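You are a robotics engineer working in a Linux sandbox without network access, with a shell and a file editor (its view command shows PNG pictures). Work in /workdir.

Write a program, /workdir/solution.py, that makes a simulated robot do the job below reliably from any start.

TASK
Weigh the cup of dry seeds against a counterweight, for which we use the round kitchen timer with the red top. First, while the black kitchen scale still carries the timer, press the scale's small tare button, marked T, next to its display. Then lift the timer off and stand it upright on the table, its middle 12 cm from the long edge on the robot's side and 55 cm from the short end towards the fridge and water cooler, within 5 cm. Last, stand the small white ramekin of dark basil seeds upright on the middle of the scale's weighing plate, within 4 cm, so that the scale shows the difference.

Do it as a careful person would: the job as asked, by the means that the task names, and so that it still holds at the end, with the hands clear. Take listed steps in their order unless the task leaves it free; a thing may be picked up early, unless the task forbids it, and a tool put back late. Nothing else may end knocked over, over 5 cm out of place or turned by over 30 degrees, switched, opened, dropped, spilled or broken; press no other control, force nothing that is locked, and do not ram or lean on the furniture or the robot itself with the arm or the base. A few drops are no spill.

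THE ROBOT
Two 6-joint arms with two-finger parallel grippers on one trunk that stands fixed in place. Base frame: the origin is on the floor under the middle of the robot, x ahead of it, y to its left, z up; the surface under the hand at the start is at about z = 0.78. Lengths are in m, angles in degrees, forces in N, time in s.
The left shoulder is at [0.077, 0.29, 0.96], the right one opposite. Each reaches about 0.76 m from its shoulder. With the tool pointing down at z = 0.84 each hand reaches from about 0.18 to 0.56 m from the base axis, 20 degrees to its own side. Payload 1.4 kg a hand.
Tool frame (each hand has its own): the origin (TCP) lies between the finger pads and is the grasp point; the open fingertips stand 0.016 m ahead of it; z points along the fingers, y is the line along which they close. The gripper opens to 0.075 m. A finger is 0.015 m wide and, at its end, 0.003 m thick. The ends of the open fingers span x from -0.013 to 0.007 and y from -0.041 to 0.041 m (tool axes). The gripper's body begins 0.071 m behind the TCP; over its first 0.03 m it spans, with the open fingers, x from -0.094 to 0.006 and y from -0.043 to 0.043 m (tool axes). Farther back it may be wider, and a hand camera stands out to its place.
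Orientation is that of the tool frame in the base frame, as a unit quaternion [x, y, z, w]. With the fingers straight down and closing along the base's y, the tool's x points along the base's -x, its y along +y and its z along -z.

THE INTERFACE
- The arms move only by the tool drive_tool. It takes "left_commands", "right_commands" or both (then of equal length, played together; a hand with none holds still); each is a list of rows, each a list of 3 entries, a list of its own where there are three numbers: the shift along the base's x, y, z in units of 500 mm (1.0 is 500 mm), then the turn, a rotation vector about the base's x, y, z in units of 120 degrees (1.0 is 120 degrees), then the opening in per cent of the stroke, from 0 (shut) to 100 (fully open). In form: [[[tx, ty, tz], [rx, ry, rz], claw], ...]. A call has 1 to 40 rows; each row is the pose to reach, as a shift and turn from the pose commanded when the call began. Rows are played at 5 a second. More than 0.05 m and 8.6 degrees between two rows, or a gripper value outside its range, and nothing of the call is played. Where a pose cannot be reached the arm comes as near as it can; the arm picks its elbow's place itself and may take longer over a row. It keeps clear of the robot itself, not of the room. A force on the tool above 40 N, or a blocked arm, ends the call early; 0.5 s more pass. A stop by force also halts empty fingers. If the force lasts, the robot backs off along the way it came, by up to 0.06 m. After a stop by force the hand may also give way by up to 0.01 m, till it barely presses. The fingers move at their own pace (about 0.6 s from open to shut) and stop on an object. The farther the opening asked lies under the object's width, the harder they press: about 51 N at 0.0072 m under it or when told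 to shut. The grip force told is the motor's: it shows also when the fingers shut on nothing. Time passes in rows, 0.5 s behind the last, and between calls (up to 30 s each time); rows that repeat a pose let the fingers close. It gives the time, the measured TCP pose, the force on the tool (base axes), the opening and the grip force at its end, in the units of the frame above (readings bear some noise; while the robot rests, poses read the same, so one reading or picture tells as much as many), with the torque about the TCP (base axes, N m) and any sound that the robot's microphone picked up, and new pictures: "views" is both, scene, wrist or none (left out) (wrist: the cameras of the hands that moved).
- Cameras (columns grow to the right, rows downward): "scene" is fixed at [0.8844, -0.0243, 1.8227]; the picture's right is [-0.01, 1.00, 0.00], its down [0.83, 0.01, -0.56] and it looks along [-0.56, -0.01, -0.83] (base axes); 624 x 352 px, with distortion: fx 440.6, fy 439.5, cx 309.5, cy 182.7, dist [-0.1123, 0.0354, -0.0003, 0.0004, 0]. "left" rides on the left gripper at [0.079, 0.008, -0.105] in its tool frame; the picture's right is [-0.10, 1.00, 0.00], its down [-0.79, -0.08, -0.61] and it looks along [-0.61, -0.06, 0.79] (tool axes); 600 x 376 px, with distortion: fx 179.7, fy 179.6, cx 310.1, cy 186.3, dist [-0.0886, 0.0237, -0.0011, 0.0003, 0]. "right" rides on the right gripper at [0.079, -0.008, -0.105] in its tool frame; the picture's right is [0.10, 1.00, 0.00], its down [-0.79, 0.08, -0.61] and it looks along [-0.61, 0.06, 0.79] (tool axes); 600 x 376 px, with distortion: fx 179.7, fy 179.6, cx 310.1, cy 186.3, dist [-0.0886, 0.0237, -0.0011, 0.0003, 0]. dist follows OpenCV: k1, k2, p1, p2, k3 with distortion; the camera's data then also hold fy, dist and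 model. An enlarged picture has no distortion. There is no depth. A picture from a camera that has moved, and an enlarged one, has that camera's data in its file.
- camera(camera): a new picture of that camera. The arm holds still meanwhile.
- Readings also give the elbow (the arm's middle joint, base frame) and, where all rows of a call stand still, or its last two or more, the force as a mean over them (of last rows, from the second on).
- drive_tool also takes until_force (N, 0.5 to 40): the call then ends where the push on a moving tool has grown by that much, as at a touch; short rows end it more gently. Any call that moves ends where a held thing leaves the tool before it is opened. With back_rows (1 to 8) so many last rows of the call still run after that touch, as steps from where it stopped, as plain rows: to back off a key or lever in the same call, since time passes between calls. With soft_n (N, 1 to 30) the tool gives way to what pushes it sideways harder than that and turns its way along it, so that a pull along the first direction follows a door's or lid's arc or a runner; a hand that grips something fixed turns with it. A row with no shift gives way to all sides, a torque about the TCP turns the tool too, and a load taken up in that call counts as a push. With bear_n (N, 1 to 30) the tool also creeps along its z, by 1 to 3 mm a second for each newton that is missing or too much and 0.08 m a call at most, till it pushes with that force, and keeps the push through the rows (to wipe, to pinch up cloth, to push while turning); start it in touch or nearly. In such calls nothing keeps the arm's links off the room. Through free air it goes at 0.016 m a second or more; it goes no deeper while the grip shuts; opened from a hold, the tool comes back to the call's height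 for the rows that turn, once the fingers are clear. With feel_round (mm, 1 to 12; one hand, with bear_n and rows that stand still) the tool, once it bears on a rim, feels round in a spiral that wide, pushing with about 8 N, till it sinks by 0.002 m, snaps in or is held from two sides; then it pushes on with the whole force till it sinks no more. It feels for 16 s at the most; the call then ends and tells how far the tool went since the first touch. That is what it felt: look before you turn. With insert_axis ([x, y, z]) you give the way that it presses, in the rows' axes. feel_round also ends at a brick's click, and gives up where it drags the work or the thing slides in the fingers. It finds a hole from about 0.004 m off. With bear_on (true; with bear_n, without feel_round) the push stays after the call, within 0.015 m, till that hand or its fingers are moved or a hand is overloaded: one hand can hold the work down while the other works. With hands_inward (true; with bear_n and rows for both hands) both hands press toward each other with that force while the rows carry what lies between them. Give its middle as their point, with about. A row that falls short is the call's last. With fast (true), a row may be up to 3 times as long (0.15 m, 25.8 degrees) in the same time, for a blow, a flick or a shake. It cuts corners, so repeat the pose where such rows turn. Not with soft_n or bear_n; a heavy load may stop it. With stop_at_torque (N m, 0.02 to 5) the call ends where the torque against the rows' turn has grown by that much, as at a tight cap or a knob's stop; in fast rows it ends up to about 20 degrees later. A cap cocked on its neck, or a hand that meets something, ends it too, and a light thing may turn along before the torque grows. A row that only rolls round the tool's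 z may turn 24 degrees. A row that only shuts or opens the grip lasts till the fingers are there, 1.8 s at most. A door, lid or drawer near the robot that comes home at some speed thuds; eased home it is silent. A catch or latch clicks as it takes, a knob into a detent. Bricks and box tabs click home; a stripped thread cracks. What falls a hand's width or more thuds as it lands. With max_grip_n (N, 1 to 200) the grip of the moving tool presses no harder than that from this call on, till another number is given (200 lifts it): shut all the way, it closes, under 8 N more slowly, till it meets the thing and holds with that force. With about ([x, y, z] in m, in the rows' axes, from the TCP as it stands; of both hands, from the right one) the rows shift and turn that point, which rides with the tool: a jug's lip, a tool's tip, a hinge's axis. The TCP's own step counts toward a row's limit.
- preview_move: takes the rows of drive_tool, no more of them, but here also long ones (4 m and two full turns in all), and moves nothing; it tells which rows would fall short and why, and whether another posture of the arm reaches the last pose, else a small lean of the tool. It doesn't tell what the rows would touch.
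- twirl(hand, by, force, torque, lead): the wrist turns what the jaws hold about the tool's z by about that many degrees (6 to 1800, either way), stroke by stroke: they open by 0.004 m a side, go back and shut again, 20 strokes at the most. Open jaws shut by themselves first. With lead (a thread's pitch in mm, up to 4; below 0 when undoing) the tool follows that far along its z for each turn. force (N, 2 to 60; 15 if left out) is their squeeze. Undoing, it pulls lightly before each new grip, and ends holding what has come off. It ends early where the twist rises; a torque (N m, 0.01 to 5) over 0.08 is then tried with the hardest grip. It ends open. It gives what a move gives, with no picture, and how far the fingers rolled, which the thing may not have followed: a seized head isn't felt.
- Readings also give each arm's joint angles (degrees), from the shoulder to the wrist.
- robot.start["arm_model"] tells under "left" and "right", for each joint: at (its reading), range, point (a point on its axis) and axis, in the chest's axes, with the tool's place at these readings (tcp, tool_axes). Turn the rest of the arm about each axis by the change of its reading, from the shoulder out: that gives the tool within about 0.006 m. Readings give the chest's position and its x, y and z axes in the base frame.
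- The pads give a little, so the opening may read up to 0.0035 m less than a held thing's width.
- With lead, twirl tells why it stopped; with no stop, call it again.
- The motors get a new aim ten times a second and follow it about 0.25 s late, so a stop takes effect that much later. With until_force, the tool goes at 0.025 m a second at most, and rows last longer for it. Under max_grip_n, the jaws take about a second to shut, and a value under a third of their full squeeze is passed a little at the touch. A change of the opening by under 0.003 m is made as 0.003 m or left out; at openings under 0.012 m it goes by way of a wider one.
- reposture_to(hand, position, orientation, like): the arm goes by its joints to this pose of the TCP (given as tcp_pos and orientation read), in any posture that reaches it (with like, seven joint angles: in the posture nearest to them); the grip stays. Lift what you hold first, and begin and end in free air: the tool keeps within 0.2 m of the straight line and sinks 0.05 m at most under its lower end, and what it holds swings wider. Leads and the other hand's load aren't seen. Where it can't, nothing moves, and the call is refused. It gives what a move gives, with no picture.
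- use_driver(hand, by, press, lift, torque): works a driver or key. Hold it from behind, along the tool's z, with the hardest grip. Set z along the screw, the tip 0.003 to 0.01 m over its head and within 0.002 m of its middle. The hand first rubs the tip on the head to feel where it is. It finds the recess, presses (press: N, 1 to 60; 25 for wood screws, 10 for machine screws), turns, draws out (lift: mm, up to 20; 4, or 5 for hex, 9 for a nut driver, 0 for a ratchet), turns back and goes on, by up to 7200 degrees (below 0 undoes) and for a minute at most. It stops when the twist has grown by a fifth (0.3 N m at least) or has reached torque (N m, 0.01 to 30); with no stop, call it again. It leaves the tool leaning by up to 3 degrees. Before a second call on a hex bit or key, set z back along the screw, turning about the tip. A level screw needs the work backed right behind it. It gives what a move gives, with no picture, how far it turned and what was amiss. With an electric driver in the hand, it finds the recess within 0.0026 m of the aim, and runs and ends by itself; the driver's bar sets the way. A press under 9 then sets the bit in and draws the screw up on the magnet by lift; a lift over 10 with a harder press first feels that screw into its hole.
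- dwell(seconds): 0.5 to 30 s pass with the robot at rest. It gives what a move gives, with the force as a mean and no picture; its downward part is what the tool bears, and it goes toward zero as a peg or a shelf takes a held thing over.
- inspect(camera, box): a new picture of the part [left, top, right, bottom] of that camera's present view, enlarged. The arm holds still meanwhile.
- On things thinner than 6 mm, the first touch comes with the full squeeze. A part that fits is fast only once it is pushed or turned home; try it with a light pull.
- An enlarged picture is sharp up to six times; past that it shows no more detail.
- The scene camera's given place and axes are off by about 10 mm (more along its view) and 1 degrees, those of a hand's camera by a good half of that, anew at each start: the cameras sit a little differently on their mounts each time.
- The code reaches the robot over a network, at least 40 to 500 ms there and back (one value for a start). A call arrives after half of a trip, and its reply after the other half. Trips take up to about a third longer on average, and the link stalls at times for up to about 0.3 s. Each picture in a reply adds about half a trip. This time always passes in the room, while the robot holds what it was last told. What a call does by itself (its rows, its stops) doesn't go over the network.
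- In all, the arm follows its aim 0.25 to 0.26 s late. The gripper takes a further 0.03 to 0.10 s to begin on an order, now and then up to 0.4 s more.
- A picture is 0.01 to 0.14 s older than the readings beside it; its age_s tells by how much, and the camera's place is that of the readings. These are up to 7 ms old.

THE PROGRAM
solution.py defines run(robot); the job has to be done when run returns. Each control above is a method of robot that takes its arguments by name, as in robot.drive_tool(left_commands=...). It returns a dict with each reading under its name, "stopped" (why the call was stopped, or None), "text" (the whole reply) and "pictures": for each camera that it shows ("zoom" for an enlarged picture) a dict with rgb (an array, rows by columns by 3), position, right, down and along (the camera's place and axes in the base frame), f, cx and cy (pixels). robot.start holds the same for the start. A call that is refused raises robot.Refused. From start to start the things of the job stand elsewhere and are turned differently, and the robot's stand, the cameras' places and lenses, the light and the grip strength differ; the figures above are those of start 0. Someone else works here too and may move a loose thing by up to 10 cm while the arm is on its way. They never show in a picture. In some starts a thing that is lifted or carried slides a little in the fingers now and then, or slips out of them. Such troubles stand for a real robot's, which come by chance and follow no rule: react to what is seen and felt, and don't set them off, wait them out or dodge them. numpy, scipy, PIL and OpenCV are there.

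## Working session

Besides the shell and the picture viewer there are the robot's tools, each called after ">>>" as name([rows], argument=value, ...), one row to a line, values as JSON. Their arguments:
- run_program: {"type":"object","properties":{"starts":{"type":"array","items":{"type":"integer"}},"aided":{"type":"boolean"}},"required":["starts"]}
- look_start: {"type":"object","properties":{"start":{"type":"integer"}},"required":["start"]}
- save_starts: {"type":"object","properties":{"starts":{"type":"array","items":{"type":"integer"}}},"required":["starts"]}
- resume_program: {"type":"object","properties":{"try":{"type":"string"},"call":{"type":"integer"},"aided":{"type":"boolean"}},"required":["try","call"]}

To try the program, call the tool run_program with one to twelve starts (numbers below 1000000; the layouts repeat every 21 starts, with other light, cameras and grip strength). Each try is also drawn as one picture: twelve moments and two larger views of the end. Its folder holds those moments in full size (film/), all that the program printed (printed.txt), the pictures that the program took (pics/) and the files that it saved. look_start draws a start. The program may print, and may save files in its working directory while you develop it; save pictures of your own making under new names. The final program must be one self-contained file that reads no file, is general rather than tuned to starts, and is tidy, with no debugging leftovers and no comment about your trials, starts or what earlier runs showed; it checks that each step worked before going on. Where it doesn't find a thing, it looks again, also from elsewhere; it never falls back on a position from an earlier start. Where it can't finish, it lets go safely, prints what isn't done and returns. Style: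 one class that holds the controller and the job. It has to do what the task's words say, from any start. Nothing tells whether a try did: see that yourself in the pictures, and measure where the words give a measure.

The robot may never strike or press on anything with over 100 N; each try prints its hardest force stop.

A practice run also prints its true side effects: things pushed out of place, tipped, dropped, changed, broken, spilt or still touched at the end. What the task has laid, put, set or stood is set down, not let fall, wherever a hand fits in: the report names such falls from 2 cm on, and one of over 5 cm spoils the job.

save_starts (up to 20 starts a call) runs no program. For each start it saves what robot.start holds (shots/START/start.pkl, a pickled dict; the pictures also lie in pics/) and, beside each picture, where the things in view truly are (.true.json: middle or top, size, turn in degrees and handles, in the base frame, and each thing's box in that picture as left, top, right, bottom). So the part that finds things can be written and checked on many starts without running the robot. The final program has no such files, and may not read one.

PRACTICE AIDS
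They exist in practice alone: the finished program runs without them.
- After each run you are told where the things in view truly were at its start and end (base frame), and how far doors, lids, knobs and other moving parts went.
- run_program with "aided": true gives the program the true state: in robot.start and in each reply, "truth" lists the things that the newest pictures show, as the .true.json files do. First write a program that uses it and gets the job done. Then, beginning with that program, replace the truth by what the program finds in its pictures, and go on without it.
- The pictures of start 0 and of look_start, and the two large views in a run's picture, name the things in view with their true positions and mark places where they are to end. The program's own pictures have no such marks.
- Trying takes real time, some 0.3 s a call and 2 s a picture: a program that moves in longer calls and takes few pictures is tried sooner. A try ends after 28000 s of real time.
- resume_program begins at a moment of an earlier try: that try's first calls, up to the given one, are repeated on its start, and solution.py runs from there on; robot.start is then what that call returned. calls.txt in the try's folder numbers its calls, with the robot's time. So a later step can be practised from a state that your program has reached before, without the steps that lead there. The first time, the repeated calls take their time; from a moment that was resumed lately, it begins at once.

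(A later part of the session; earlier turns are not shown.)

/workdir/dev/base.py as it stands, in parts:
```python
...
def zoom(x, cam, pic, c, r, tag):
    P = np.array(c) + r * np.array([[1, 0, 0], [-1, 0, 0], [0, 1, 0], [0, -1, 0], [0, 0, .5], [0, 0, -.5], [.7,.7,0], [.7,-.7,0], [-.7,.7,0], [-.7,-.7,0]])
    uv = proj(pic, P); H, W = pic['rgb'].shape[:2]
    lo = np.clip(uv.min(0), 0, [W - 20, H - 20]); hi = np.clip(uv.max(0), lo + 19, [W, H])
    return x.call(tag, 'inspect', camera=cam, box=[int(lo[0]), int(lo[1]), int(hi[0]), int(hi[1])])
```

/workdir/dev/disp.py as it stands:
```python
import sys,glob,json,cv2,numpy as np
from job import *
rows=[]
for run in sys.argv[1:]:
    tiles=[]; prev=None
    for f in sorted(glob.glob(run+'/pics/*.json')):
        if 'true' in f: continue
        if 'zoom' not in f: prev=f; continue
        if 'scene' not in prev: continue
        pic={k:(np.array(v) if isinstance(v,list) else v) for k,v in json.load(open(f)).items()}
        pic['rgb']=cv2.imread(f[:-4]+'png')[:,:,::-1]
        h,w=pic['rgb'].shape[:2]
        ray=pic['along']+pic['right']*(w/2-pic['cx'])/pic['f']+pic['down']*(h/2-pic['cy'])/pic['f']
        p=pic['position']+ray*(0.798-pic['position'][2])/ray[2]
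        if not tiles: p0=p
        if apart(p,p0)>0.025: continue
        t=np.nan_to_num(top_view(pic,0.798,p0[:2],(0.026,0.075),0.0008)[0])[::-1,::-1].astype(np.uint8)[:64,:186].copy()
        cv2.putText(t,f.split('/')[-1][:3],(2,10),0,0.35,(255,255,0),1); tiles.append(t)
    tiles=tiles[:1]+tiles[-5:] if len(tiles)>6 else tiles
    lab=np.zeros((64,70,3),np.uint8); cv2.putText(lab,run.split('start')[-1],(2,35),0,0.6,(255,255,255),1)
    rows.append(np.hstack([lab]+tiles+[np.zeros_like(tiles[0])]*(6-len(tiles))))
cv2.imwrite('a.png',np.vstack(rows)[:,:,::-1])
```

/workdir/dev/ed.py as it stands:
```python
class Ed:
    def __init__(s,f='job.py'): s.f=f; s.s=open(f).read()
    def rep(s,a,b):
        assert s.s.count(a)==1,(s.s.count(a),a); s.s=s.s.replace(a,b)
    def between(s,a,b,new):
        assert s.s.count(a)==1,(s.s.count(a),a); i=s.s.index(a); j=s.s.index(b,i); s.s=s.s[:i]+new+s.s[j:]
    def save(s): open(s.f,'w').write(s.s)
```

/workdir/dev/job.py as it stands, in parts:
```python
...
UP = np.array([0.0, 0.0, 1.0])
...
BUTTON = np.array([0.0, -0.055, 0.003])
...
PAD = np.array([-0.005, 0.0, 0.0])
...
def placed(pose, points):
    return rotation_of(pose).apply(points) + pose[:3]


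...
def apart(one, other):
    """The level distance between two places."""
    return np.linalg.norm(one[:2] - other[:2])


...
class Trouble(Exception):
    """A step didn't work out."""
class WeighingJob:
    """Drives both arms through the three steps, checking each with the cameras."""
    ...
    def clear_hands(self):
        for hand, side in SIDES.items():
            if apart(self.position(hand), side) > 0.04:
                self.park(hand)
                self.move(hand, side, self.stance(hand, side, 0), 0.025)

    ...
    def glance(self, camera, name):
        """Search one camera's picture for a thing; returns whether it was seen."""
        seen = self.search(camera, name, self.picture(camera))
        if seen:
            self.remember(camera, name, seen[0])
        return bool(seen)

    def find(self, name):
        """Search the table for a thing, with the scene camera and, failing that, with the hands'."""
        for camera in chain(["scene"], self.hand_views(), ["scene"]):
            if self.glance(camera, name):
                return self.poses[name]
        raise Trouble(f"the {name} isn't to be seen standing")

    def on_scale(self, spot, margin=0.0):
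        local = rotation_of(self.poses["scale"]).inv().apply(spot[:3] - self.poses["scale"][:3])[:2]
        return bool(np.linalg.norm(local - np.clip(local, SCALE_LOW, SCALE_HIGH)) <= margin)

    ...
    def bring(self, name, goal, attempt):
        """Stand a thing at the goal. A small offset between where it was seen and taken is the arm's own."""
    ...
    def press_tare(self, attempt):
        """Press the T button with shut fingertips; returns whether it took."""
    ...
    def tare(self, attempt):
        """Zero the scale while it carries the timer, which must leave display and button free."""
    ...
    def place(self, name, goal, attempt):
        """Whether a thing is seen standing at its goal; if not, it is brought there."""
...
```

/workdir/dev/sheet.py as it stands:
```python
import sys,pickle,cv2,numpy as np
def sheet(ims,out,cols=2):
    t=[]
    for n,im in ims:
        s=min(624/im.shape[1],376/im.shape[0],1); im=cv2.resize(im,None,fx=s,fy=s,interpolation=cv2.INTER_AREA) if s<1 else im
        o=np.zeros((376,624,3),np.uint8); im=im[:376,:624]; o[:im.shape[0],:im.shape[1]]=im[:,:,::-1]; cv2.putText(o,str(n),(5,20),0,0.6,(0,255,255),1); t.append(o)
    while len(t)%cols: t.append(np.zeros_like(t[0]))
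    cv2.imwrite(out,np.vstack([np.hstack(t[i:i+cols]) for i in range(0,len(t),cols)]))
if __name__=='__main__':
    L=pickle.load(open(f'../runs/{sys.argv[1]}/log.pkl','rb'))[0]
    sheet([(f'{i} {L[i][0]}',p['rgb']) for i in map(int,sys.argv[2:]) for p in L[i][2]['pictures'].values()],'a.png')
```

View /workdir/dev/a.png

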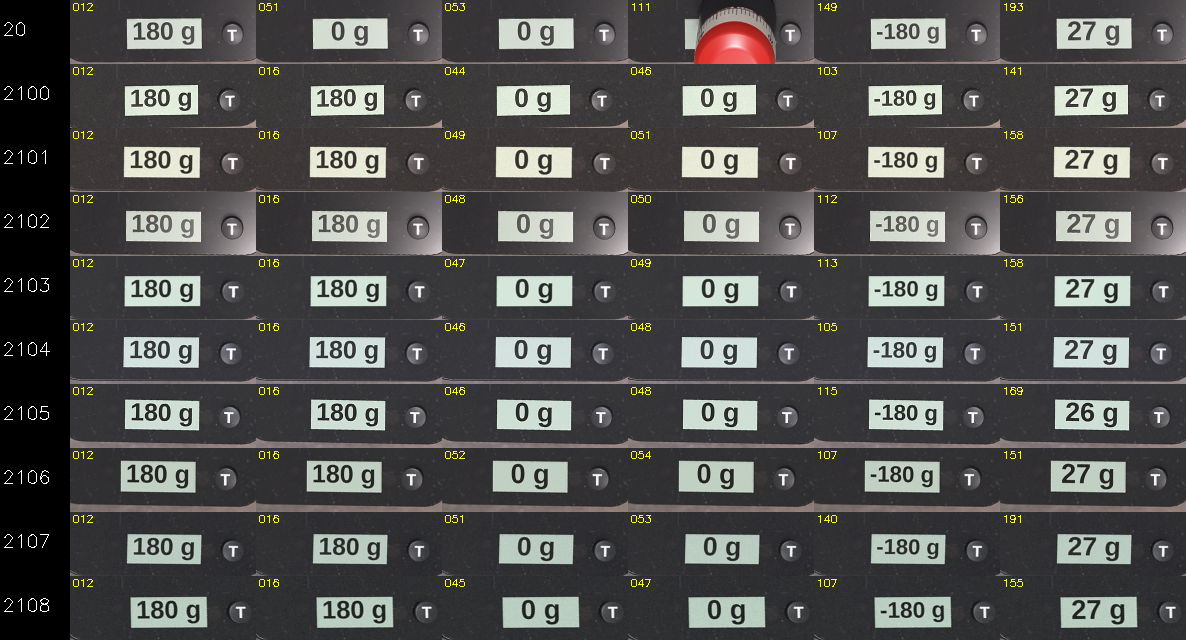

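```bash
cd /workdir && python3 - <<'E'
import glob,pickle,re
for run in sorted(glob.glob('runs/009*')+glob.glob('runs/01[0-3]*')):
    log,fits=pickle.load(open(run+'/log.pkl','rb')); T=open(run+'/trace.txt').read()
    heard=[(i,r['heard']) for i,(n,k,r) in enumerate(log) if r.get('heard')]
    press=re.findall(r'^(\d+) t\S+ press_tare<',T,re.M)
    z=re.findall(r'reads_zero=(\w)',T)
    if len(heard)!=1 or [str(heard[0][0])]!=press: print(run[5:],heard,press,z)
print('checked')
E
ls runs/014_start2105/pics | tail -12 | tr '\n' ' '; cd dev; python3 - <<'E'
import cv2,glob
from sheet import sheet
f=sorted(glob.glob('../runs/014_start2105/pics/*zoom.png'))[-1:]+sorted(glob.glob('../runs/014_start2105/pics/*right.png'))[-3:]
sheet([(x[-14:],cv2.imread(x)[:,:,::-1].copy()) for x in f],'a.png')
E
```

```text
009_start1019 [(29, 'click'), (88, 'click')] ['29', '88'] ['F', 'T']
checked
166_scene.json 166_scene.png 167_zoom.json 167_zoom.png 168_scene.json 168_scene.png 169_zoom.json 169_zoom.png 170_scene.json 170_scene.png 171_zoom.json 171_zoom.png 
```

View /workdir/dev/a.png

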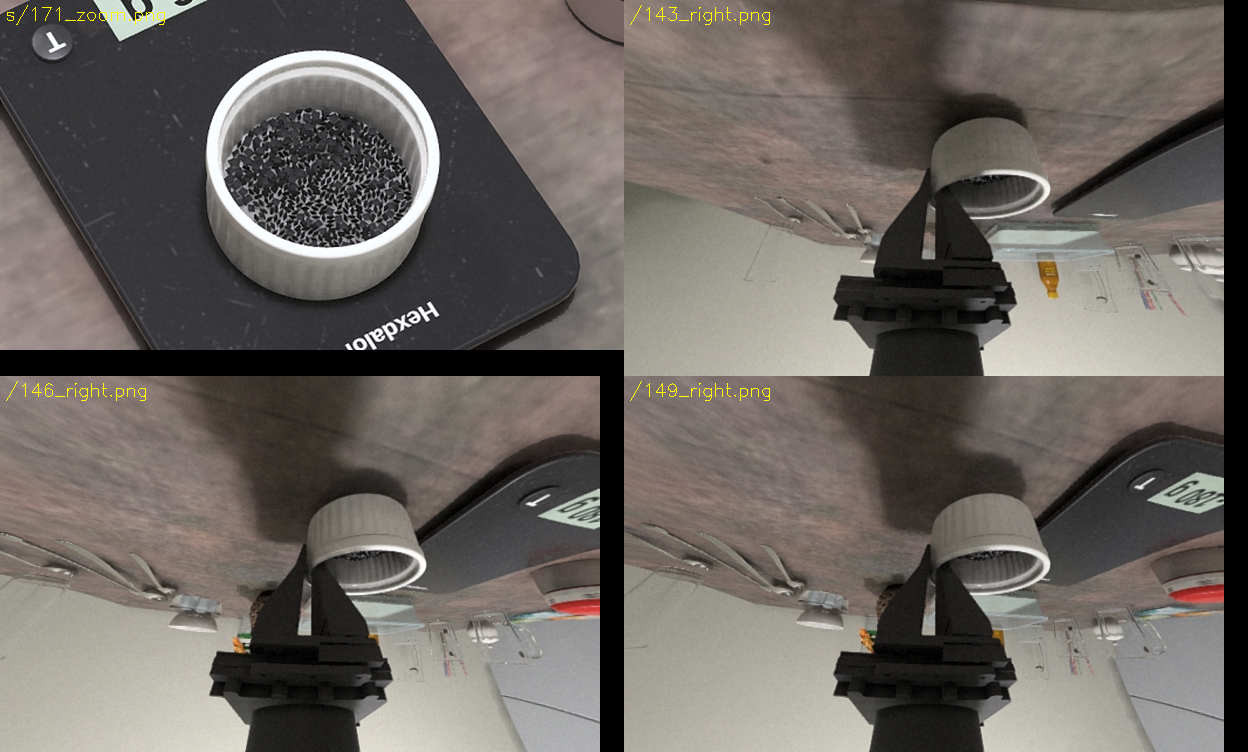

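```bash
cd /workdir/dev && cp job.py job_v4.py && python3 - <<'E'
from ed import Ed
e=Ed()
e.rep('''    def play(self, hand''','''    def clicked(self):
        return "click" in str(self.readings.get("heard"))

    def play(self, hand''')
e.rep('''**options)
        return self.readings["stopped"]''','''**options)
        if self.clicked():                      # any press of the T button voids an earlier tare
            self.undone.add("scale")
        return self.readings["stopped"]''')
e.rep('''        clicked = "click" in str(self.readings.get("heard"))
''','''        clicked = self.clicked()
''')
e.between('''        elif name == "timer":  ''','''        else:
            outward''','''        elif name == "timer":                   # the fingertips have to stay above the scale's edge and button
            beside_scale = self.on_scale(pose, 0.05) and not self.on_scale(pose)
            beside_button = apart(pose, placed(self.poses["scale"], BUTTON)) < 0.065
            reach, contact = (0.042 if beside_scale or beside_button else 0.029) * UP, PAD
''')
e.rep('''        self.clear_hands()
        seen = self.poses[name]
''','''        self.undone.add(name)
        self.clear_hands()
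        seen = self.poses[name]
''')
e.rep('''        self.undone.add(name)
        self.bring(name, goal, attempt)
''','''        self.bring(name, goal, attempt)
''')
e.rep('''        self.glance("scene", "scale")
        scale, timer = self.poses["scale"], self.find("timer")
''','''        self.glance("scene", "scale")
        if self.on_scale(self.find("ramekin")):
            raise Trouble("the ramekin is on the scale before the tare")
        scale, timer = self.poses["scale"], self.find("timer")
''')
e.rep('''            self.find("ramekin")
            self.persist''','''            self.persist''')
e.rep('''        """Stand the timer at the spot, then the ramekin on the plate."""
        return (self.place("timer", spot, attempt)
''','''        """With the tare still good, stand the timer at the spot and then the ramekin on the plate."""
        return (("scale" not in self.undone or self.tare(attempt))
                and self.place("timer", spot, attempt)
''')
e.save()
E
cat > inject2.py <<'E'


# ---- practice: press T once more after the timer is off, to see the tare redone
_place = WeighingJob.place
def _place_once(self, name, goal, attempt):
    ok = _place(self, name, goal, attempt)
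    if name == 'timer' and not ok and not hasattr(self, 'injected') and self.robot.start['truth'][0]['centre'][0] < 0.32:
        self.injected = True
        print('stray press', self.press_tare(0))
    return ok
WeighingJob.place = _place_once
E
cd .. && cat dev/job.py dev/inject2.py dev/footer.py > solution.py
```

```text
(no output)
```

>>> run_program(starts=[20,2107,2103], aided=true)

```text
start 20: the program ran to its end; ended at 151 s after 127 calls; force stops 0; side effects: none; picture: runs/015_start20/film.png
truly, at the start (base frame, m): kitchen scale tare button middle [0.349, -0.085, 0.799], slid to -0.0 (shut 0.0, open 0.002); kitchen timer middle [0.453, -0.03, 0.815], turned -90.0 degrees; table front strip top [0.425, -0.05, 0.78], turned -90.0 degrees; ramekin middle [0.42, -0.25, 0.803], turned 177.0 degrees; kitchen scale pan top [0.453, -0.03, 0.798], turned -90.0 degrees; dial middle [0.453, -0.03, 0.846], turned to 0.0 degrees (shut 0.0, open 355.0); kitchen scale middle [0.435, -0.03, 0.789], turned -90.0 degrees; artificial flower bunch middle [0.694, -0.243, 0.877], turned -90.0 degrees
truly, at the end (base frame, m): kitchen scale tare button middle [0.349, -0.085, 0.799], slid to -0.0 (shut 0.0, open 0.002); kitchen timer middle [0.427, 0.153, 0.797], turned -74.0 degrees; table front strip top [0.425, -0.05, 0.78], turned -90.0 degrees; ramekin middle [0.46, -0.03, 0.821], turned -165.0 degrees; kitchen scale pan top [0.453, -0.03, 0.798], turned -90.0 degrees
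truly, parts that move: kitchen scale tare button slides from 0 (shut) to 2 (open) mm: -0 at the start, -0 to 1 on the way, -0 at the end; dial turns from 0 (shut) to 355 (open) degrees: 0 at the start, 0 to 0.1 on the way, 0.1 at the end
Done: the scale is tared, the timer stands at its place and the ramekin on the plate.

start 2107: the program ran to its end; ended at 157 s after 136 calls; force stops 0; side effects: none; picture: runs/015_start2107/film.png
truly, at the start (base frame, m): kitchen scale tare button middle [0.349, -0.085, 0.799], slid to -0.0 (shut 0.0, open 0.002); kitchen timer middle [0.453, -0.03, 0.815], turned -90.0 degrees; ramekin middle [0.544, -0.268, 0.803], turned 5.0 degrees; kitchen scale pan top [0.453, -0.03, 0.798], turned -90.0 degrees; dial middle [0.453, -0.03, 0.846], turned to 0.0 degrees (shut 0.0, open 355.0); kitchen scale middle [0.435, -0.03, 0.789], turned -90.0 degrees; artificial flower bunch middle [0.694, -0.243, 0.877], turned -90.0 degrees
truly, at the end (base frame, m): kitchen scale tare button middle [0.349, -0.085, 0.799], slid to -0.0 (shut 0.0, open 0.002); kitchen timer middle [0.426, 0.147, 0.797], turned -69.0 degrees; table front strip top [0.425, -0.05, 0.78], turned -90.0 degrees; ramekin middle [0.456, -0.038, 0.821], turned 33.0 degrees; kitchen scale pan top [0.453, -0.03, 0.798], turned -90.0 degrees
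truly, parts that move: kitchen scale tare button slides from 0 (shut) to 2 (open) mm: -0 at the start, -0 to 1.3 on the way, -0 at the end; dial turns from 0 (shut) to 355 (open) degrees: 0 at the start, 0 to 0 on the way, 0 at the end
Done: the scale is tared, the timer stands at its place and the ramekin on the plate.

start 2103: the program ran to its end; ended at 313 s after 254 calls; force stops 0; side effects: none; picture: runs/015_start2103/film.png
truly, at the start (base frame, m): kitchen scale tare button middle [0.299, -0.085, 0.799], slid to -0.0 (shut 0.0, open 0.002); kitchen timer middle [0.403, -0.03, 0.815], turned -90.0 degrees; table front strip top [0.375, -0.05, 0.78], turned -90.0 degrees; ramekin middle [0.447, -0.234, 0.803], turned -24.0 degrees; kitchen scale pan top [0.403, -0.03, 0.798], turned -90.0 degrees; dial middle [0.403, -0.03, 0.846], turned to 0.0 degrees (shut 0.0, open 355.0); kitchen scale middle [0.385, -0.03, 0.789], turned -90.0 degrees; artificial flower bunch middle [0.644, -0.243, 0.877], turned -90.0 degrees; woven flower basket middle [0.657, -0.235, 0.826], turned -90.0 degrees; clear plastic tub middle [0.65, -0.05, 0.812], turned -88.0 degrees; coconut jelly middle [0.649, -0.05, 0.79]
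truly, at the end (base frame, m): kitchen scale tare button middle [0.299, -0.085, 0.799], slid to -0.0 (shut 0.0, open 0.002); kitchen timer middle [0.369, 0.14, 0.797], turned -74.0 degrees; table front strip top [0.375, -0.05, 0.78], turned -90.0 degrees; ramekin middle [0.408, -0.037, 0.821], turned 0.0 degrees; kitchen scale pan top [0.403, -0.03, 0.798], turned -90.0 degrees
truly, parts that move: kitchen scale tare button slides from 0 (shut) to 2 (open) mm: -0 at the start, -0 to 0.9 on the way, -0 at the end; dial turns from 0 (shut) to 355 (open) degrees: 0 at the start, 0 to 0.1 on the way, 0.1 at the end
stray press True
Done: the scale is tared, the timer stands at its place and the ramekin on the plate.
```

```bash
cd /workdir/dev && python3 disp.py ../runs/015_start* && cp a.png b.png && grep -o "reads_zero=[A-Za-z]*" ../runs/015_start2103/trace.txt | tr '\n' ' '; python3 - <<'E'
import cv2,glob,re,numpy as np
from sheet import sheet
ims=[]
for run in ('014_start20','014_start2107'):
    fs=sorted(glob.glob(f'../runs/{run}/pics/*.png'))
    lone=[f for f,g in zip(fs,fs[1:]) if 'left' in f and 'zoom' not in g and '000' not in f]
    print(lone)
    ims+=[(f[12:],cv2.resize(cv2.imread(f)[90:278,160:460,::-1],None,fx=2,fy=2)) for f in lone[:2]]
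sheet(ims,'a.png')
a=cv2.imread('a.png'); b=cv2.imread('b.png'); b=np.pad(b,((0,0),(0,a.shape[1]-b.shape[1]),(0,0)))
cv2.imwrite('a.png',np.vstack([a,b]))
E
```

```text
reads_zero=True reads_zero=True reads_zero=True ['../runs/014_start20/pics/094_left.png', '../runs/014_start20/pics/099_left.png', '../runs/014_start20/pics/126_left.png', '../runs/014_start20/pics/130_left.png']
['../runs/014_start2107/pics/086_left.png', '../runs/014_start2107/pics/090_left.png', '../runs/014_start2107/pics/118_left.png', '../runs/014_start2107/pics/122_left.png']
```

View /workdir/dev/a.png

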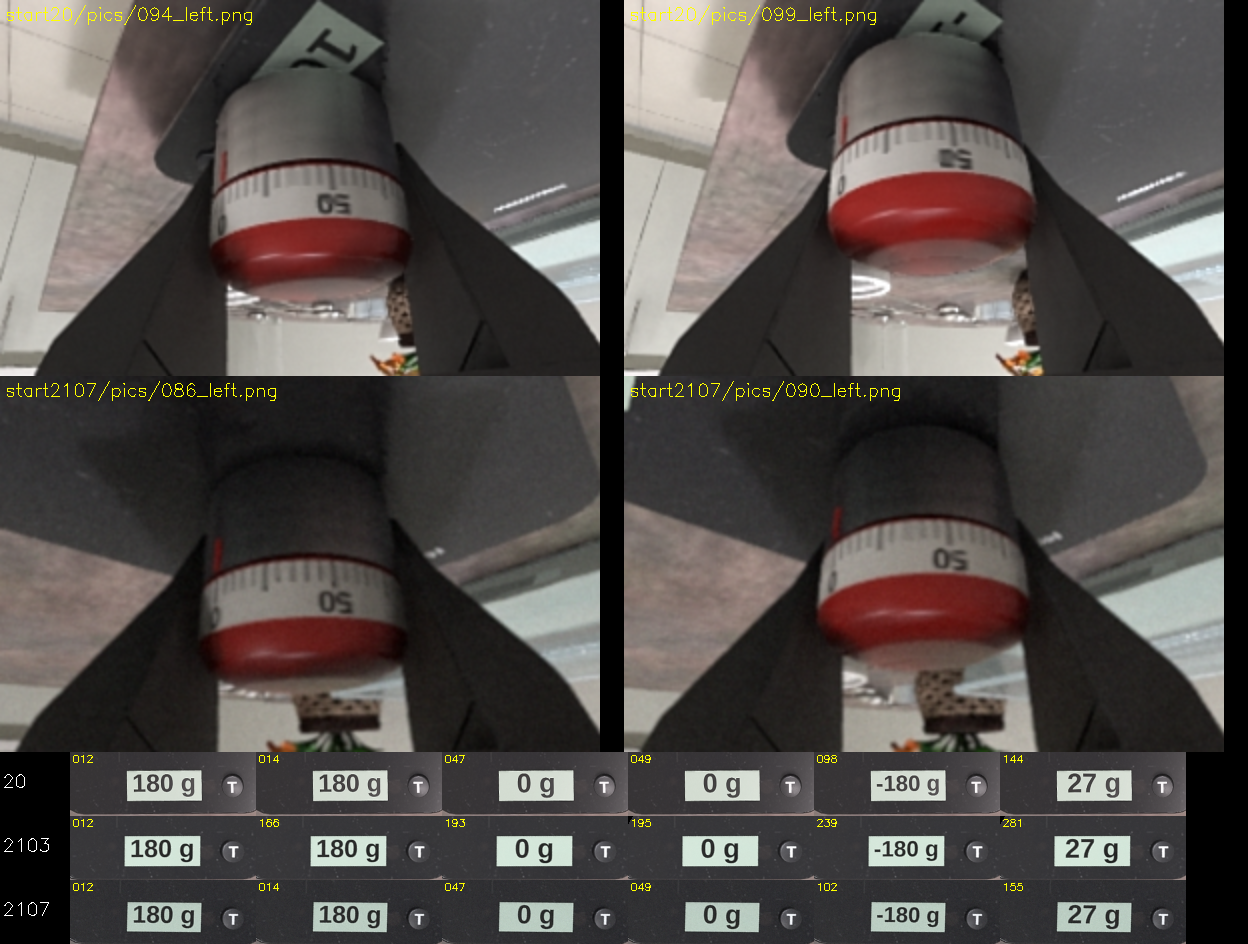

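```bash
cd /workdir && cp dev/job.py solution.py && awk 'length>120' solution.py | wc -l
```

```text
0
```

>>> run_program(starts=[2109,2110,2111,2112,2113,2114,2115,2116,2117,2118,2119,2120])

```text
start 2109: the program ran to its end; ended at 178 s after 124 calls; force stops 0; side effects: none; picture: runs/016_start2109/film.png
truly, at the start (base frame, m): kitchen scale tare button middle [0.299, -0.085, 0.799], slid to -0.0 (shut 0.0, open 0.002); kitchen timer middle [0.403, -0.03, 0.815], turned -90.0 degrees; table front strip top [0.375, -0.05, 0.78], turned -90.0 degrees; ramekin middle [0.372, -0.2, 0.803], turned -148.0 degrees; kitchen scale pan top [0.403, -0.03, 0.798], turned -90.0 degrees; dial middle [0.403, -0.03, 0.846], turned to 0.0 degrees (shut 0.0, open 355.0); kitchen scale middle [0.385, -0.03, 0.789], turned -90.0 degrees; artificial flower bunch middle [0.644, -0.243, 0.877], turned -90.0 degrees; woven flower basket middle [0.657, -0.235, 0.826], turned -90.0 degrees; clear plastic tub middle [0.65, -0.05, 0.812], turned -88.0 degrees
truly, at the end (base frame, m): kitchen scale tare button middle [0.299, -0.085, 0.799], slid to -0.0 (shut 0.0, open 0.002); kitchen timer middle [0.381, 0.136, 0.797], turned -72.0 degrees; table front strip top [0.375, -0.05, 0.78], turned -90.0 degrees; ramekin middle [0.412, -0.04, 0.821], turned -134.0 degrees; kitchen scale pan top [0.403, -0.03, 0.798], turned -90.0 degrees
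truly, parts that move: kitchen scale tare button slides from 0 (shut) to 2 (open) mm: -0 at the start, -0 to 1 on the way, -0 at the end; dial turns from 0 (shut) to 355 (open) degrees: 0 at the start, 0 to 0 on the way, 0 at the end
Done: the scale is tared, the timer stands at its place and the ramekin on the plate.

start 2110: the program ran to its end; ended at 169 s after 126 calls; force stops 0; side effects: none; picture: runs/016_start2110/film.png
truly, at the start (base frame, m): kitchen scale tare button middle [0.349, -0.085, 0.799], slid to -0.0 (shut 0.0, open 0.002); kitchen timer middle [0.453, -0.03, 0.815], turned -90.0 degrees; table front strip top [0.425, -0.05, 0.78], turned -90.0 degrees; ramekin middle [0.522, -0.201, 0.803], turned 127.0 degrees; kitchen scale pan top [0.453, -0.03, 0.798], turned -90.0 degrees; dial middle [0.453, -0.03, 0.846], turned to 0.0 degrees (shut 0.0, open 355.0); kitchen scale middle [0.435, -0.03, 0.789], turned -90.0 degrees; artificial flower bunch middle [0.694, -0.243, 0.877], turned -90.0 degrees
truly, at the end (base frame, m): kitchen scale tare button middle [0.349, -0.085, 0.799], slid to -0.0 (shut 0.0, open 0.002); kitchen timer middle [0.418, 0.156, 0.797], turned -63.0 degrees; table front strip top [0.425, -0.05, 0.78], turned -90.0 degrees; ramekin middle [0.463, -0.023, 0.821], turned 144.0 degrees; kitchen scale pan top [0.453, -0.03, 0.798], turned -90.0 degrees
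truly, parts that move: kitchen scale tare button slides from 0 (shut) to 2 (open) mm: -0 at the start, -0 to 1.1 on the way, -0 at the end; dial turns from 0 (shut) to 355 (open) degrees: 0 at the start, 0 to 0.1 on the way, 0.1 at the end
Done: the scale is tared, the timer stands at its place and the ramekin on the plate.

start 2111: the program ran to its end; ended at 158 s after 126 calls; force stops 0; side effects: none; picture: runs/016_start2111/film.png
truly, at the start (base frame, m): kitchen scale tare button middle [0.399, -0.085, 0.799], slid to -0.0 (shut 0.0, open 0.002); kitchen timer middle [0.503, -0.03, 0.815], turned -90.0 degrees; table front strip top [0.475, -0.05, 0.78], turned -90.0 degrees; ramekin middle [0.501, -0.204, 0.803], turned 164.0 degrees; kitchen scale pan top [0.503, -0.03, 0.798], turned -90.0 degrees; dial middle [0.503, -0.03, 0.846], turned to 0.0 degrees (shut 0.0, open 355.0); kitchen scale middle [0.485, -0.03, 0.789], turned -90.0 degrees
truly, at the end (base frame, m): kitchen scale tare button middle [0.399, -0.085, 0.799], slid to -0.0 (shut 0.0, open 0.002); kitchen timer middle [0.477, 0.149, 0.797], turned -73.0 degrees; table front strip top [0.475, -0.05, 0.78], turned -90.0 degrees; ramekin middle [0.501, -0.035, 0.821], turned -178.0 degrees; kitchen scale pan top [0.503, -0.03, 0.798], turned -90.0 degrees
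truly, parts that move: kitchen scale tare button slides from 0 (shut) to 2 (open) mm: -0 at the start, -0 to 1.1 on the way, -0 at the end; dial turns from 0 (shut) to 355 (open) degrees: 0 at the start, 0 to 0 on the way, 0 at the end
Done: the scale is tared, the timer stands at its place and the ramekin on the plate.

start 2112: the program ran to its end; ended at 219 s after 136 calls; force stops 0; side effects: none; picture: runs/016_start2112/film.png
truly, at the start (base frame, m): kitchen scale tare button middle [0.349, -0.085, 0.799], slid to -0.0 (shut 0.0, open 0.002); kitchen timer middle [0.453, -0.03, 0.815], turned -90.0 degrees; table front strip top [0.425, -0.05, 0.78], turned -90.0 degrees; ramekin middle [0.472, -0.316, 0.803], turned 17.0 degrees; kitchen scale pan top [0.453, -0.03, 0.798], turned -90.0 degrees; dial middle [0.453, -0.03, 0.846], turned to 0.0 degrees (shut 0.0, open 355.0); kitchen scale middle [0.435, -0.03, 0.789], turned -90.0 degrees; artificial flower bunch middle [0.694, -0.243, 0.877], turned -90.0 degrees; woven flower basket middle [0.707, -0.235, 0.826], turned -90.0 degrees
truly, at the end (base frame, m): kitchen scale tare button middle [0.349, -0.085, 0.799], slid to -0.0 (shut 0.0, open 0.002); kitchen timer middle [0.426, 0.147, 0.797], turned -70.0 degrees; table front strip top [0.425, -0.05, 0.78], turned -90.0 degrees; ramekin middle [0.456, -0.04, 0.821], turned 51.0 degrees; kitchen scale pan top [0.453, -0.03, 0.798], turned -90.0 degrees
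truly, parts that move: kitchen scale tare button slides from 0 (shut) to 2 (open) mm: -0 at the start, -0 to 0.3 on the way, -0 at the end; dial turns from 0 (shut) to 355 (open) degrees: 0 at the start, 0 to 0.1 on the way, 0.1 at the end
Done: the scale is tared, the timer stands at its place and the ramekin on the plate.

start 2113: the program ran to its end; ended at 178 s after 127 calls; force stops 0; side effects: none; picture: runs/016_start2113/film.png
truly, at the start (base frame, m): kitchen scale tare button middle [0.299, -0.035, 0.799], slid to -0.0 (shut 0.0, open 0.002); kitchen timer middle [0.403, 0.02, 0.815], turned -90.0 degrees; table front strip top [0.375, 0.0, 0.78], turned -90.0 degrees; ramekin middle [0.468, -0.248, 0.803], turned 7.0 degrees; kitchen scale pan top [0.403, 0.02, 0.798], turned -90.0 degrees; dial middle [0.403, 0.02, 0.846], turned to 0.0 degrees (shut 0.0, open 355.0); kitchen scale middle [0.385, 0.02, 0.789], turned -90.0 degrees; artificial flower bunch middle [0.644, -0.193, 0.877], turned -90.0 degrees; woven flower basket middle [0.657, -0.185, 0.826], turned -90.0 degrees; clear plastic tub middle [0.65, 0.0, 0.812], turned -88.0 degrees; coconut jelly middle [0.649, 0.0, 0.79]
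truly, at the end (base frame, m): kitchen scale tare button middle [0.299, -0.035, 0.799], slid to -0.0 (shut 0.0, open 0.002); kitchen timer middle [0.403, 0.02, 0.815], turned -90.0 degrees; table front strip top [0.375, 0.0, 0.78], turned -90.0 degrees; ramekin middle [0.468, -0.248, 0.803], turned 7.0 degrees; kitchen scale pan top [0.403, 0.02, 0.798], turned -90.0 degrees
truly, parts that move: kitchen scale tare button slides from 0 (shut) to 2 (open) mm: -0 at the start, -0 to -0 on the way, -0 at the end; dial turns from 0 (shut) to 355 (open) degrees: 0 at the start, 0 to 0 on the way, 0 at the end
Looking again: the scale isn't where it was.
Looking again: the scale isn't where it was.
Looking again: the scale isn't where it was.
Looking again: the scale isn't where it was.
Looking again: the scale isn't where it was.
Looking again: the scale isn't where it was.
Looking again: the scale isn't where it was.
Looking again: the scale isn't where it was.
Giving up: it didn't work in several attempts.
Not done: pressing the tare button.
Not done: standing the timer at its place on the table.
Not done: standing the ramekin on the middle of the plate.

start 2114: the program ran to its end; ended at 166 s after 135 calls; force stops 0; side effects: none; picture: runs/016_start2114/film.png
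truly, at the start (base frame, m): kitchen scale tare button middle [0.349, -0.085, 0.799], slid to -0.0 (shut 0.0, open 0.002); kitchen timer middle [0.453, -0.03, 0.815], turned -90.0 degrees; table front strip top [0.425, -0.05, 0.78], turned -90.0 degrees; ramekin middle [0.461, -0.264, 0.803], turned -132.0 degrees; kitchen scale pan top [0.453, -0.03, 0.798], turned -90.0 degrees; dial middle [0.453, -0.03, 0.846], turned to 0.0 degrees (shut 0.0, open 355.0); kitchen scale middle [0.435, -0.03, 0.789], turned -90.0 degrees; artificial flower bunch middle [0.694, -0.243, 0.877], turned -90.0 degrees; woven flower basket middle [0.707, -0.235, 0.826], turned -90.0 degrees
truly, at the end (base frame, m): kitchen scale tare button middle [0.349, -0.085, 0.799], slid to -0.0 (shut 0.0, open 0.002); kitchen timer middle [0.426, 0.15, 0.797], turned -72.0 degrees; table front strip top [0.425, -0.05, 0.78], turned -90.0 degrees; ramekin middle [0.462, -0.042, 0.821], turned -109.0 degrees; kitchen scale pan top [0.453, -0.03, 0.798], turned -90.0 degrees
truly, parts that move: kitchen scale tare button slides from 0 (shut) to 2 (open) mm: -0 at the start, -0 to 0.7 on the way, -0 at the end; dial turns from 0 (shut) to 355 (open) degrees: 0 at the start, 0 to 0 on the way, 0 at the end
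Done: the scale is tared, the timer stands at its place and the ramekin on the plate.

start 2115: the program ran to its end; ended at 184 s after 143 calls; force stops 0; side effects: none; picture: runs/016_start2115/film.png
truly, at the start (base frame, m): kitchen scale tare button middle [0.349, -0.085, 0.799], slid to -0.0 (shut 0.0, open 0.002); kitchen timer middle [0.453, -0.03, 0.815], turned -90.0 degrees; table front strip top [0.425, -0.05, 0.78], turned -90.0 degrees; ramekin middle [0.41, -0.287, 0.803], turned -60.0 degrees; kitchen scale pan top [0.453, -0.03, 0.798], turned -90.0 degrees; dial middle [0.453, -0.03, 0.846], turned to 0.0 degrees (shut 0.0, open 355.0); kitchen scale middle [0.435, -0.03, 0.789], turned -90.0 degrees; artificial flower bunch middle [0.694, -0.243, 0.877], turned -90.0 degrees; woven flower basket middle [0.707, -0.235, 0.826], turned -90.0 degrees; clear plastic tub middle [0.7, -0.05, 0.812], turned -88.0 degrees; coconut jelly middle [0.699, -0.05, 0.79]
truly, at the end (base frame, m): kitchen scale tare button middle [0.349, -0.085, 0.799], slid to -0.0 (shut 0.0, open 0.002); kitchen timer middle [0.424, 0.154, 0.797], turned -64.0 degrees; table front strip top [0.425, -0.05, 0.78], turned -90.0 degrees; ramekin middle [0.462, -0.031, 0.821], turned -35.0 degrees; kitchen scale pan top [0.453, -0.03, 0.798], turned -90.0 degrees
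truly, parts that move: kitchen scale tare button slides from 0 (shut) to 2 (open) mm: -0 at the start, -0 to 0.4 on the way, -0 at the end; dial turns from 0 (shut) to 355 (open) degrees: 0 at the start, 0 to 0.1 on the way, 0.1 at the end
Looking again: the timer isn't where it was.
Done: the scale is tared, the timer stands at its place and the ramekin on the plate.

start 2116: the program ran to its end; ended at 184 s after 135 calls; force stops 0; side effects: none; picture: runs/016_start2116/film.png
truly, at the start (base frame, m): kitchen scale tare button middle [0.349, -0.085, 0.799], slid to -0.0 (shut 0.0, open 0.002); kitchen timer middle [0.453, -0.03, 0.815], turned -90.0 degrees; table front strip top [0.425, -0.05, 0.78], turned -90.0 degrees; ramekin middle [0.493, -0.259, 0.803], turned 72.0 degrees; kitchen scale pan top [0.453, -0.03, 0.798], turned -90.0 degrees; dial middle [0.453, -0.03, 0.846], turned to 0.0 degrees (shut 0.0, open 355.0); kitchen scale middle [0.435, -0.03, 0.789], turned -90.0 degrees; artificial flower bunch middle [0.694, -0.243, 0.877], turned -90.0 degrees
truly, at the end (base frame, m): kitchen scale tare button middle [0.349, -0.085, 0.799], slid to -0.0 (shut 0.0, open 0.002); kitchen timer middle [0.428, 0.152, 0.797], turned -71.0 degrees; table front strip top [0.425, -0.05, 0.78], turned -90.0 degrees; ramekin middle [0.461, -0.042, 0.821], turned 95.0 degrees; kitchen scale pan top [0.453, -0.03, 0.798], turned -90.0 degrees
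truly, parts that move: kitchen scale tare button slides from 0 (shut) to 2 (open) mm: -0 at the start, -0 to 0.2 on the way, -0 at the end; dial turns from 0 (shut) to 355 (open) degrees: 0 at the start, 0 to 0 on the way, 0 at the end
Done: the scale is tared, the timer stands at its place and the ramekin on the plate.

start 2117: the program ran to its end; ended at 1185 s after 609 calls; force stops 0; side effects: seed dish tipped; picture: runs/016_start2117/film.png
truly, at the start (base frame, m): kitchen scale tare button middle [0.299, -0.085, 0.799], slid to -0.0 (shut 0.0, open 0.002); kitchen timer middle [0.403, -0.03, 0.815], turned -90.0 degrees; table front strip top [0.375, -0.05, 0.78], turned -90.0 degrees; ramekin middle [0.381, -0.187, 0.803], turned 9.0 degrees; dial middle [0.403, -0.03, 0.846], turned to 0.0 degrees (shut 0.0, open 355.0); kitchen scale middle [0.385, -0.03, 0.789], turned -90.0 degrees; artificial flower bunch middle [0.644, -0.243, 0.877], turned -90.0 degrees
truly, at the end (base frame, m): kitchen scale tare button middle [0.299, -0.085, 0.799], slid to -0.0 (shut 0.0, open 0.002); kitchen timer middle [0.379, 0.004, 0.815], turned -85.0 degrees; table front strip top [0.375, -0.05, 0.78], turned -90.0 degrees; ramekin middle [0.423, -0.036, 0.844], turned 30.0 degrees; kitchen scale pan top [0.403, -0.03, 0.798], turned -90.0 degrees
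truly, parts that move: kitchen scale tare button slides from 0 (shut) to 2 (open) mm: -0 at the start, -0 to 0.8 on the way, -0 at the end; dial turns from 0 (shut) to 355 (open) degrees: 0 at the start, 0 to 0.1 on the way, 0.1 at the end
Looking again: the ramekin isn't to be seen standing.
Looking again: the ramekin isn't to be seen standing.
Looking again: the ramekin isn't to be seen standing.
Looking again: the ramekin isn't to be seen standing.
Looking again: the ramekin isn't to be seen standing.
Looking again: the ramekin isn't to be seen standing.
Looking again: the ramekin isn't to be seen standing.
Looking again: the ramekin isn't to be seen standing.
Looking again: the ramekin isn't to be seen standing.
Looking again: the ramekin isn't to be seen standing.
Looking again: the ramekin isn't to be seen standing.
Looking again: the ramekin isn't to be seen standing.
Looking again: the ramekin isn't to be seen standing.
Looking again: the ramekin isn't to be seen standing.
Giving up: it didn't work in several attempts.
Not done: standing the ramekin on the middle of the plate.

start 2118: the program ran to its end; ended at 159 s after 131 calls; force stops 0; side effects: none; picture: runs/016_start2118/film.png
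truly, at the start (base frame, m): kitchen scale tare button middle [0.349, -0.135, 0.799], slid to -0.0 (shut 0.0, open 0.002); kitchen timer middle [0.453, -0.08, 0.815], turned -90.0 degrees; table front strip top [0.425, -0.1, 0.78], turned -90.0 degrees; ramekin middle [0.493, -0.266, 0.803], turned -22.0 degrees; kitchen scale pan top [0.453, -0.08, 0.798], turned -90.0 degrees; dial middle [0.453, -0.08, 0.846], turned to 0.0 degrees (shut 0.0, open 355.0); kitchen scale middle [0.435, -0.08, 0.789], turned -90.0 degrees; artificial flower bunch middle [0.694, -0.293, 0.877], turned -90.0 degrees; woven flower basket middle [0.707, -0.285, 0.826], turned -90.0 degrees; clear plastic tub middle [0.7, -0.1, 0.812], turned -88.0 degrees; coconut jelly middle [0.699, -0.1, 0.79]
truly, at the end (base frame, m): kitchen scale tare button middle [0.349, -0.135, 0.799], slid to -0.0 (shut 0.0, open 0.002); kitchen timer middle [0.422, 0.104, 0.797], turned -71.0 degrees; table front strip top [0.425, -0.1, 0.78], turned -90.0 degrees; ramekin middle [0.455, -0.084, 0.821], turned -1.0 degrees; kitchen scale pan top [0.453, -0.08, 0.798], turned -90.0 degrees
truly, parts that move: kitchen scale tare button slides from 0 (shut) to 2 (open) mm: -0 at the start, -0 to 1.3 on the way, -0 at the end; dial turns from 0 (shut) to 355 (open) degrees: 0 at the start, 0 to 0 on the way, 0 at the end
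Done: the scale is tared, the timer stands at its place and the ramekin on the plate.

start 2119: the program ran to its end; ended at 173 s after 136 calls; force stops 0; side effects: none; picture: runs/016_start2119/film.png
truly, at the start (base frame, m): kitchen scale tare button middle [0.349, -0.085, 0.799], slid to -0.0 (shut 0.0, open 0.002); kitchen timer middle [0.453, -0.03, 0.815], turned -90.0 degrees; table front strip top [0.425, -0.05, 0.78], turned -90.0 degrees; ramekin middle [0.504, -0.294, 0.803], turned -80.0 degrees; kitchen scale pan top [0.453, -0.03, 0.798], turned -90.0 degrees; dial middle [0.453, -0.03, 0.846], turned to 0.0 degrees (shut 0.0, open 355.0); kitchen scale middle [0.435, -0.03, 0.789], turned -90.0 degrees; artificial flower bunch middle [0.694, -0.243, 0.877], turned -90.0 degrees; woven flower basket middle [0.707, -0.235, 0.826], turned -90.0 degrees
truly, at the end (base frame, m): kitchen scale tare button middle [0.349, -0.085, 0.799], slid to -0.0 (shut 0.0, open 0.002); kitchen timer middle [0.428, 0.151, 0.797], turned -72.0 degrees; table front strip top [0.425, -0.05, 0.78], turned -90.0 degrees; ramekin middle [0.463, -0.023, 0.821], turned -51.0 degrees; kitchen scale pan top [0.453, -0.03, 0.798], turned -90.0 degrees
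truly, parts that move: kitchen scale tare button slides from 0 (shut) to 2 (open) mm: -0 at the start, -0 to 0.5 on the way, -0 at the end; dial turns from 0 (shut) to 355 (open) degrees: 0 at the start, 0 to 0 on the way, 0 at the end
Done: the scale is tared, the timer stands at its place and the ramekin on the plate.

start 2120: the program ran to its end; ended at 187 s after 141 calls; force stops 0; side effects: none; picture: runs/016_start2120/film.png
truly, at the start (base frame, m): kitchen scale tare button middle [0.349, -0.085, 0.799], slid to -0.0 (shut 0.0, open 0.002); kitchen timer middle [0.453, -0.03, 0.815], turned -90.0 degrees; table front strip top [0.425, -0.05, 0.78], turned -90.0 degrees; ramekin middle [0.42, -0.25, 0.803], turned 177.0 degrees; kitchen scale pan top [0.453, -0.03, 0.798], turned -90.0 degrees; dial middle [0.453, -0.03, 0.846], turned to 0.0 degrees (shut 0.0, open 355.0); kitchen scale middle [0.435, -0.03, 0.789], turned -90.0 degrees; artificial flower bunch middle [0.694, -0.243, 0.877], turned -90.0 degrees
truly, at the end (base frame, m): kitchen scale tare button middle [0.349, -0.085, 0.799], slid to -0.0 (shut 0.0, open 0.002); kitchen timer middle [0.425, 0.162, 0.797], turned -71.0 degrees; table front strip top [0.425, -0.05, 0.78], turned -90.0 degrees; ramekin middle [0.457, -0.034, 0.821], turned -162.0 degrees; kitchen scale pan top [0.453, -0.03, 0.798], turned -90.0 degrees
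truly, parts that move: kitchen scale tare button slides from 0 (shut) to 2 (open) mm: -0 at the start, -0 to 0.4 on the way, -0 at the end; dial turns from 0 (shut) to 355 (open) degrees: 0 at the start, 0 to 0 on the way, 0 at the end
Done: the scale is tared, the timer stands at its place and the ramekin on the plate.
```

```bash
cd /workdir/dev && ls ../runs/016_start2113/pics | grep png | head -24 | tr '\n' ' '; echo; ls ../runs/016_start2117/pics | grep png | sed -n 20,70p | tr '\n' ' '; cat > ps.py <<'E'
import sys,glob,cv2
from sheet import sheet
run=sys.argv[1]; fs=[glob.glob(f'../runs/{run}/pics/{int(i):03d}_*.png')[0] for i in sys.argv[2:]]
sheet([(f.split('/')[-1],cv2.imread(f)[:,:,::-1].copy()) for f in fs],'a.png')
E
```

```text
000_left.png 000_right.png 000_scene.png 002_left.png 003_zoom.png 006_right.png 007_zoom.png 011_scene.png 012_zoom.png 013_scene.png 014_zoom.png 015_scene.png 016_zoom.png 017_scene.png 018_zoom.png 023_right.png 024_zoom.png 025_zoom.png 026_right.png 028_zoom.png 032_scene.png 033_zoom.png 034_scene.png 035_zoom.png 
031_right.png 032_zoom.png 037_right.png 038_zoom.png 044_scene.png 045_zoom.png 046_scene.png 047_zoom.png 048_scene.png 049_zoom.png 051_left.png 053_zoom.png 055_left.png 056_zoom.png 058_left.png 059_zoom.png 062_left.png 068_right.png 069_zoom.png 071_right.png 072_zoom.png 074_right.png 076_zoom.png 078_right.png 079_zoom.png 083_scene.png 084_zoom.png 089_right.png 090_zoom.png 094_right.png 095_zoom.png 097_right.png 098_zoom.png 101_right.png 105_right.png 120_scene.png 121_zoom.png 122_scene.png 123_zoom.png 124_scene.png 125_zoom.png 130_right.png 131_zoom.png 134_right.png 135_zoom.png 137_right.png 138_zoom.png 141_right.png 144_right.png 147_right.png 151_right.png 
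```

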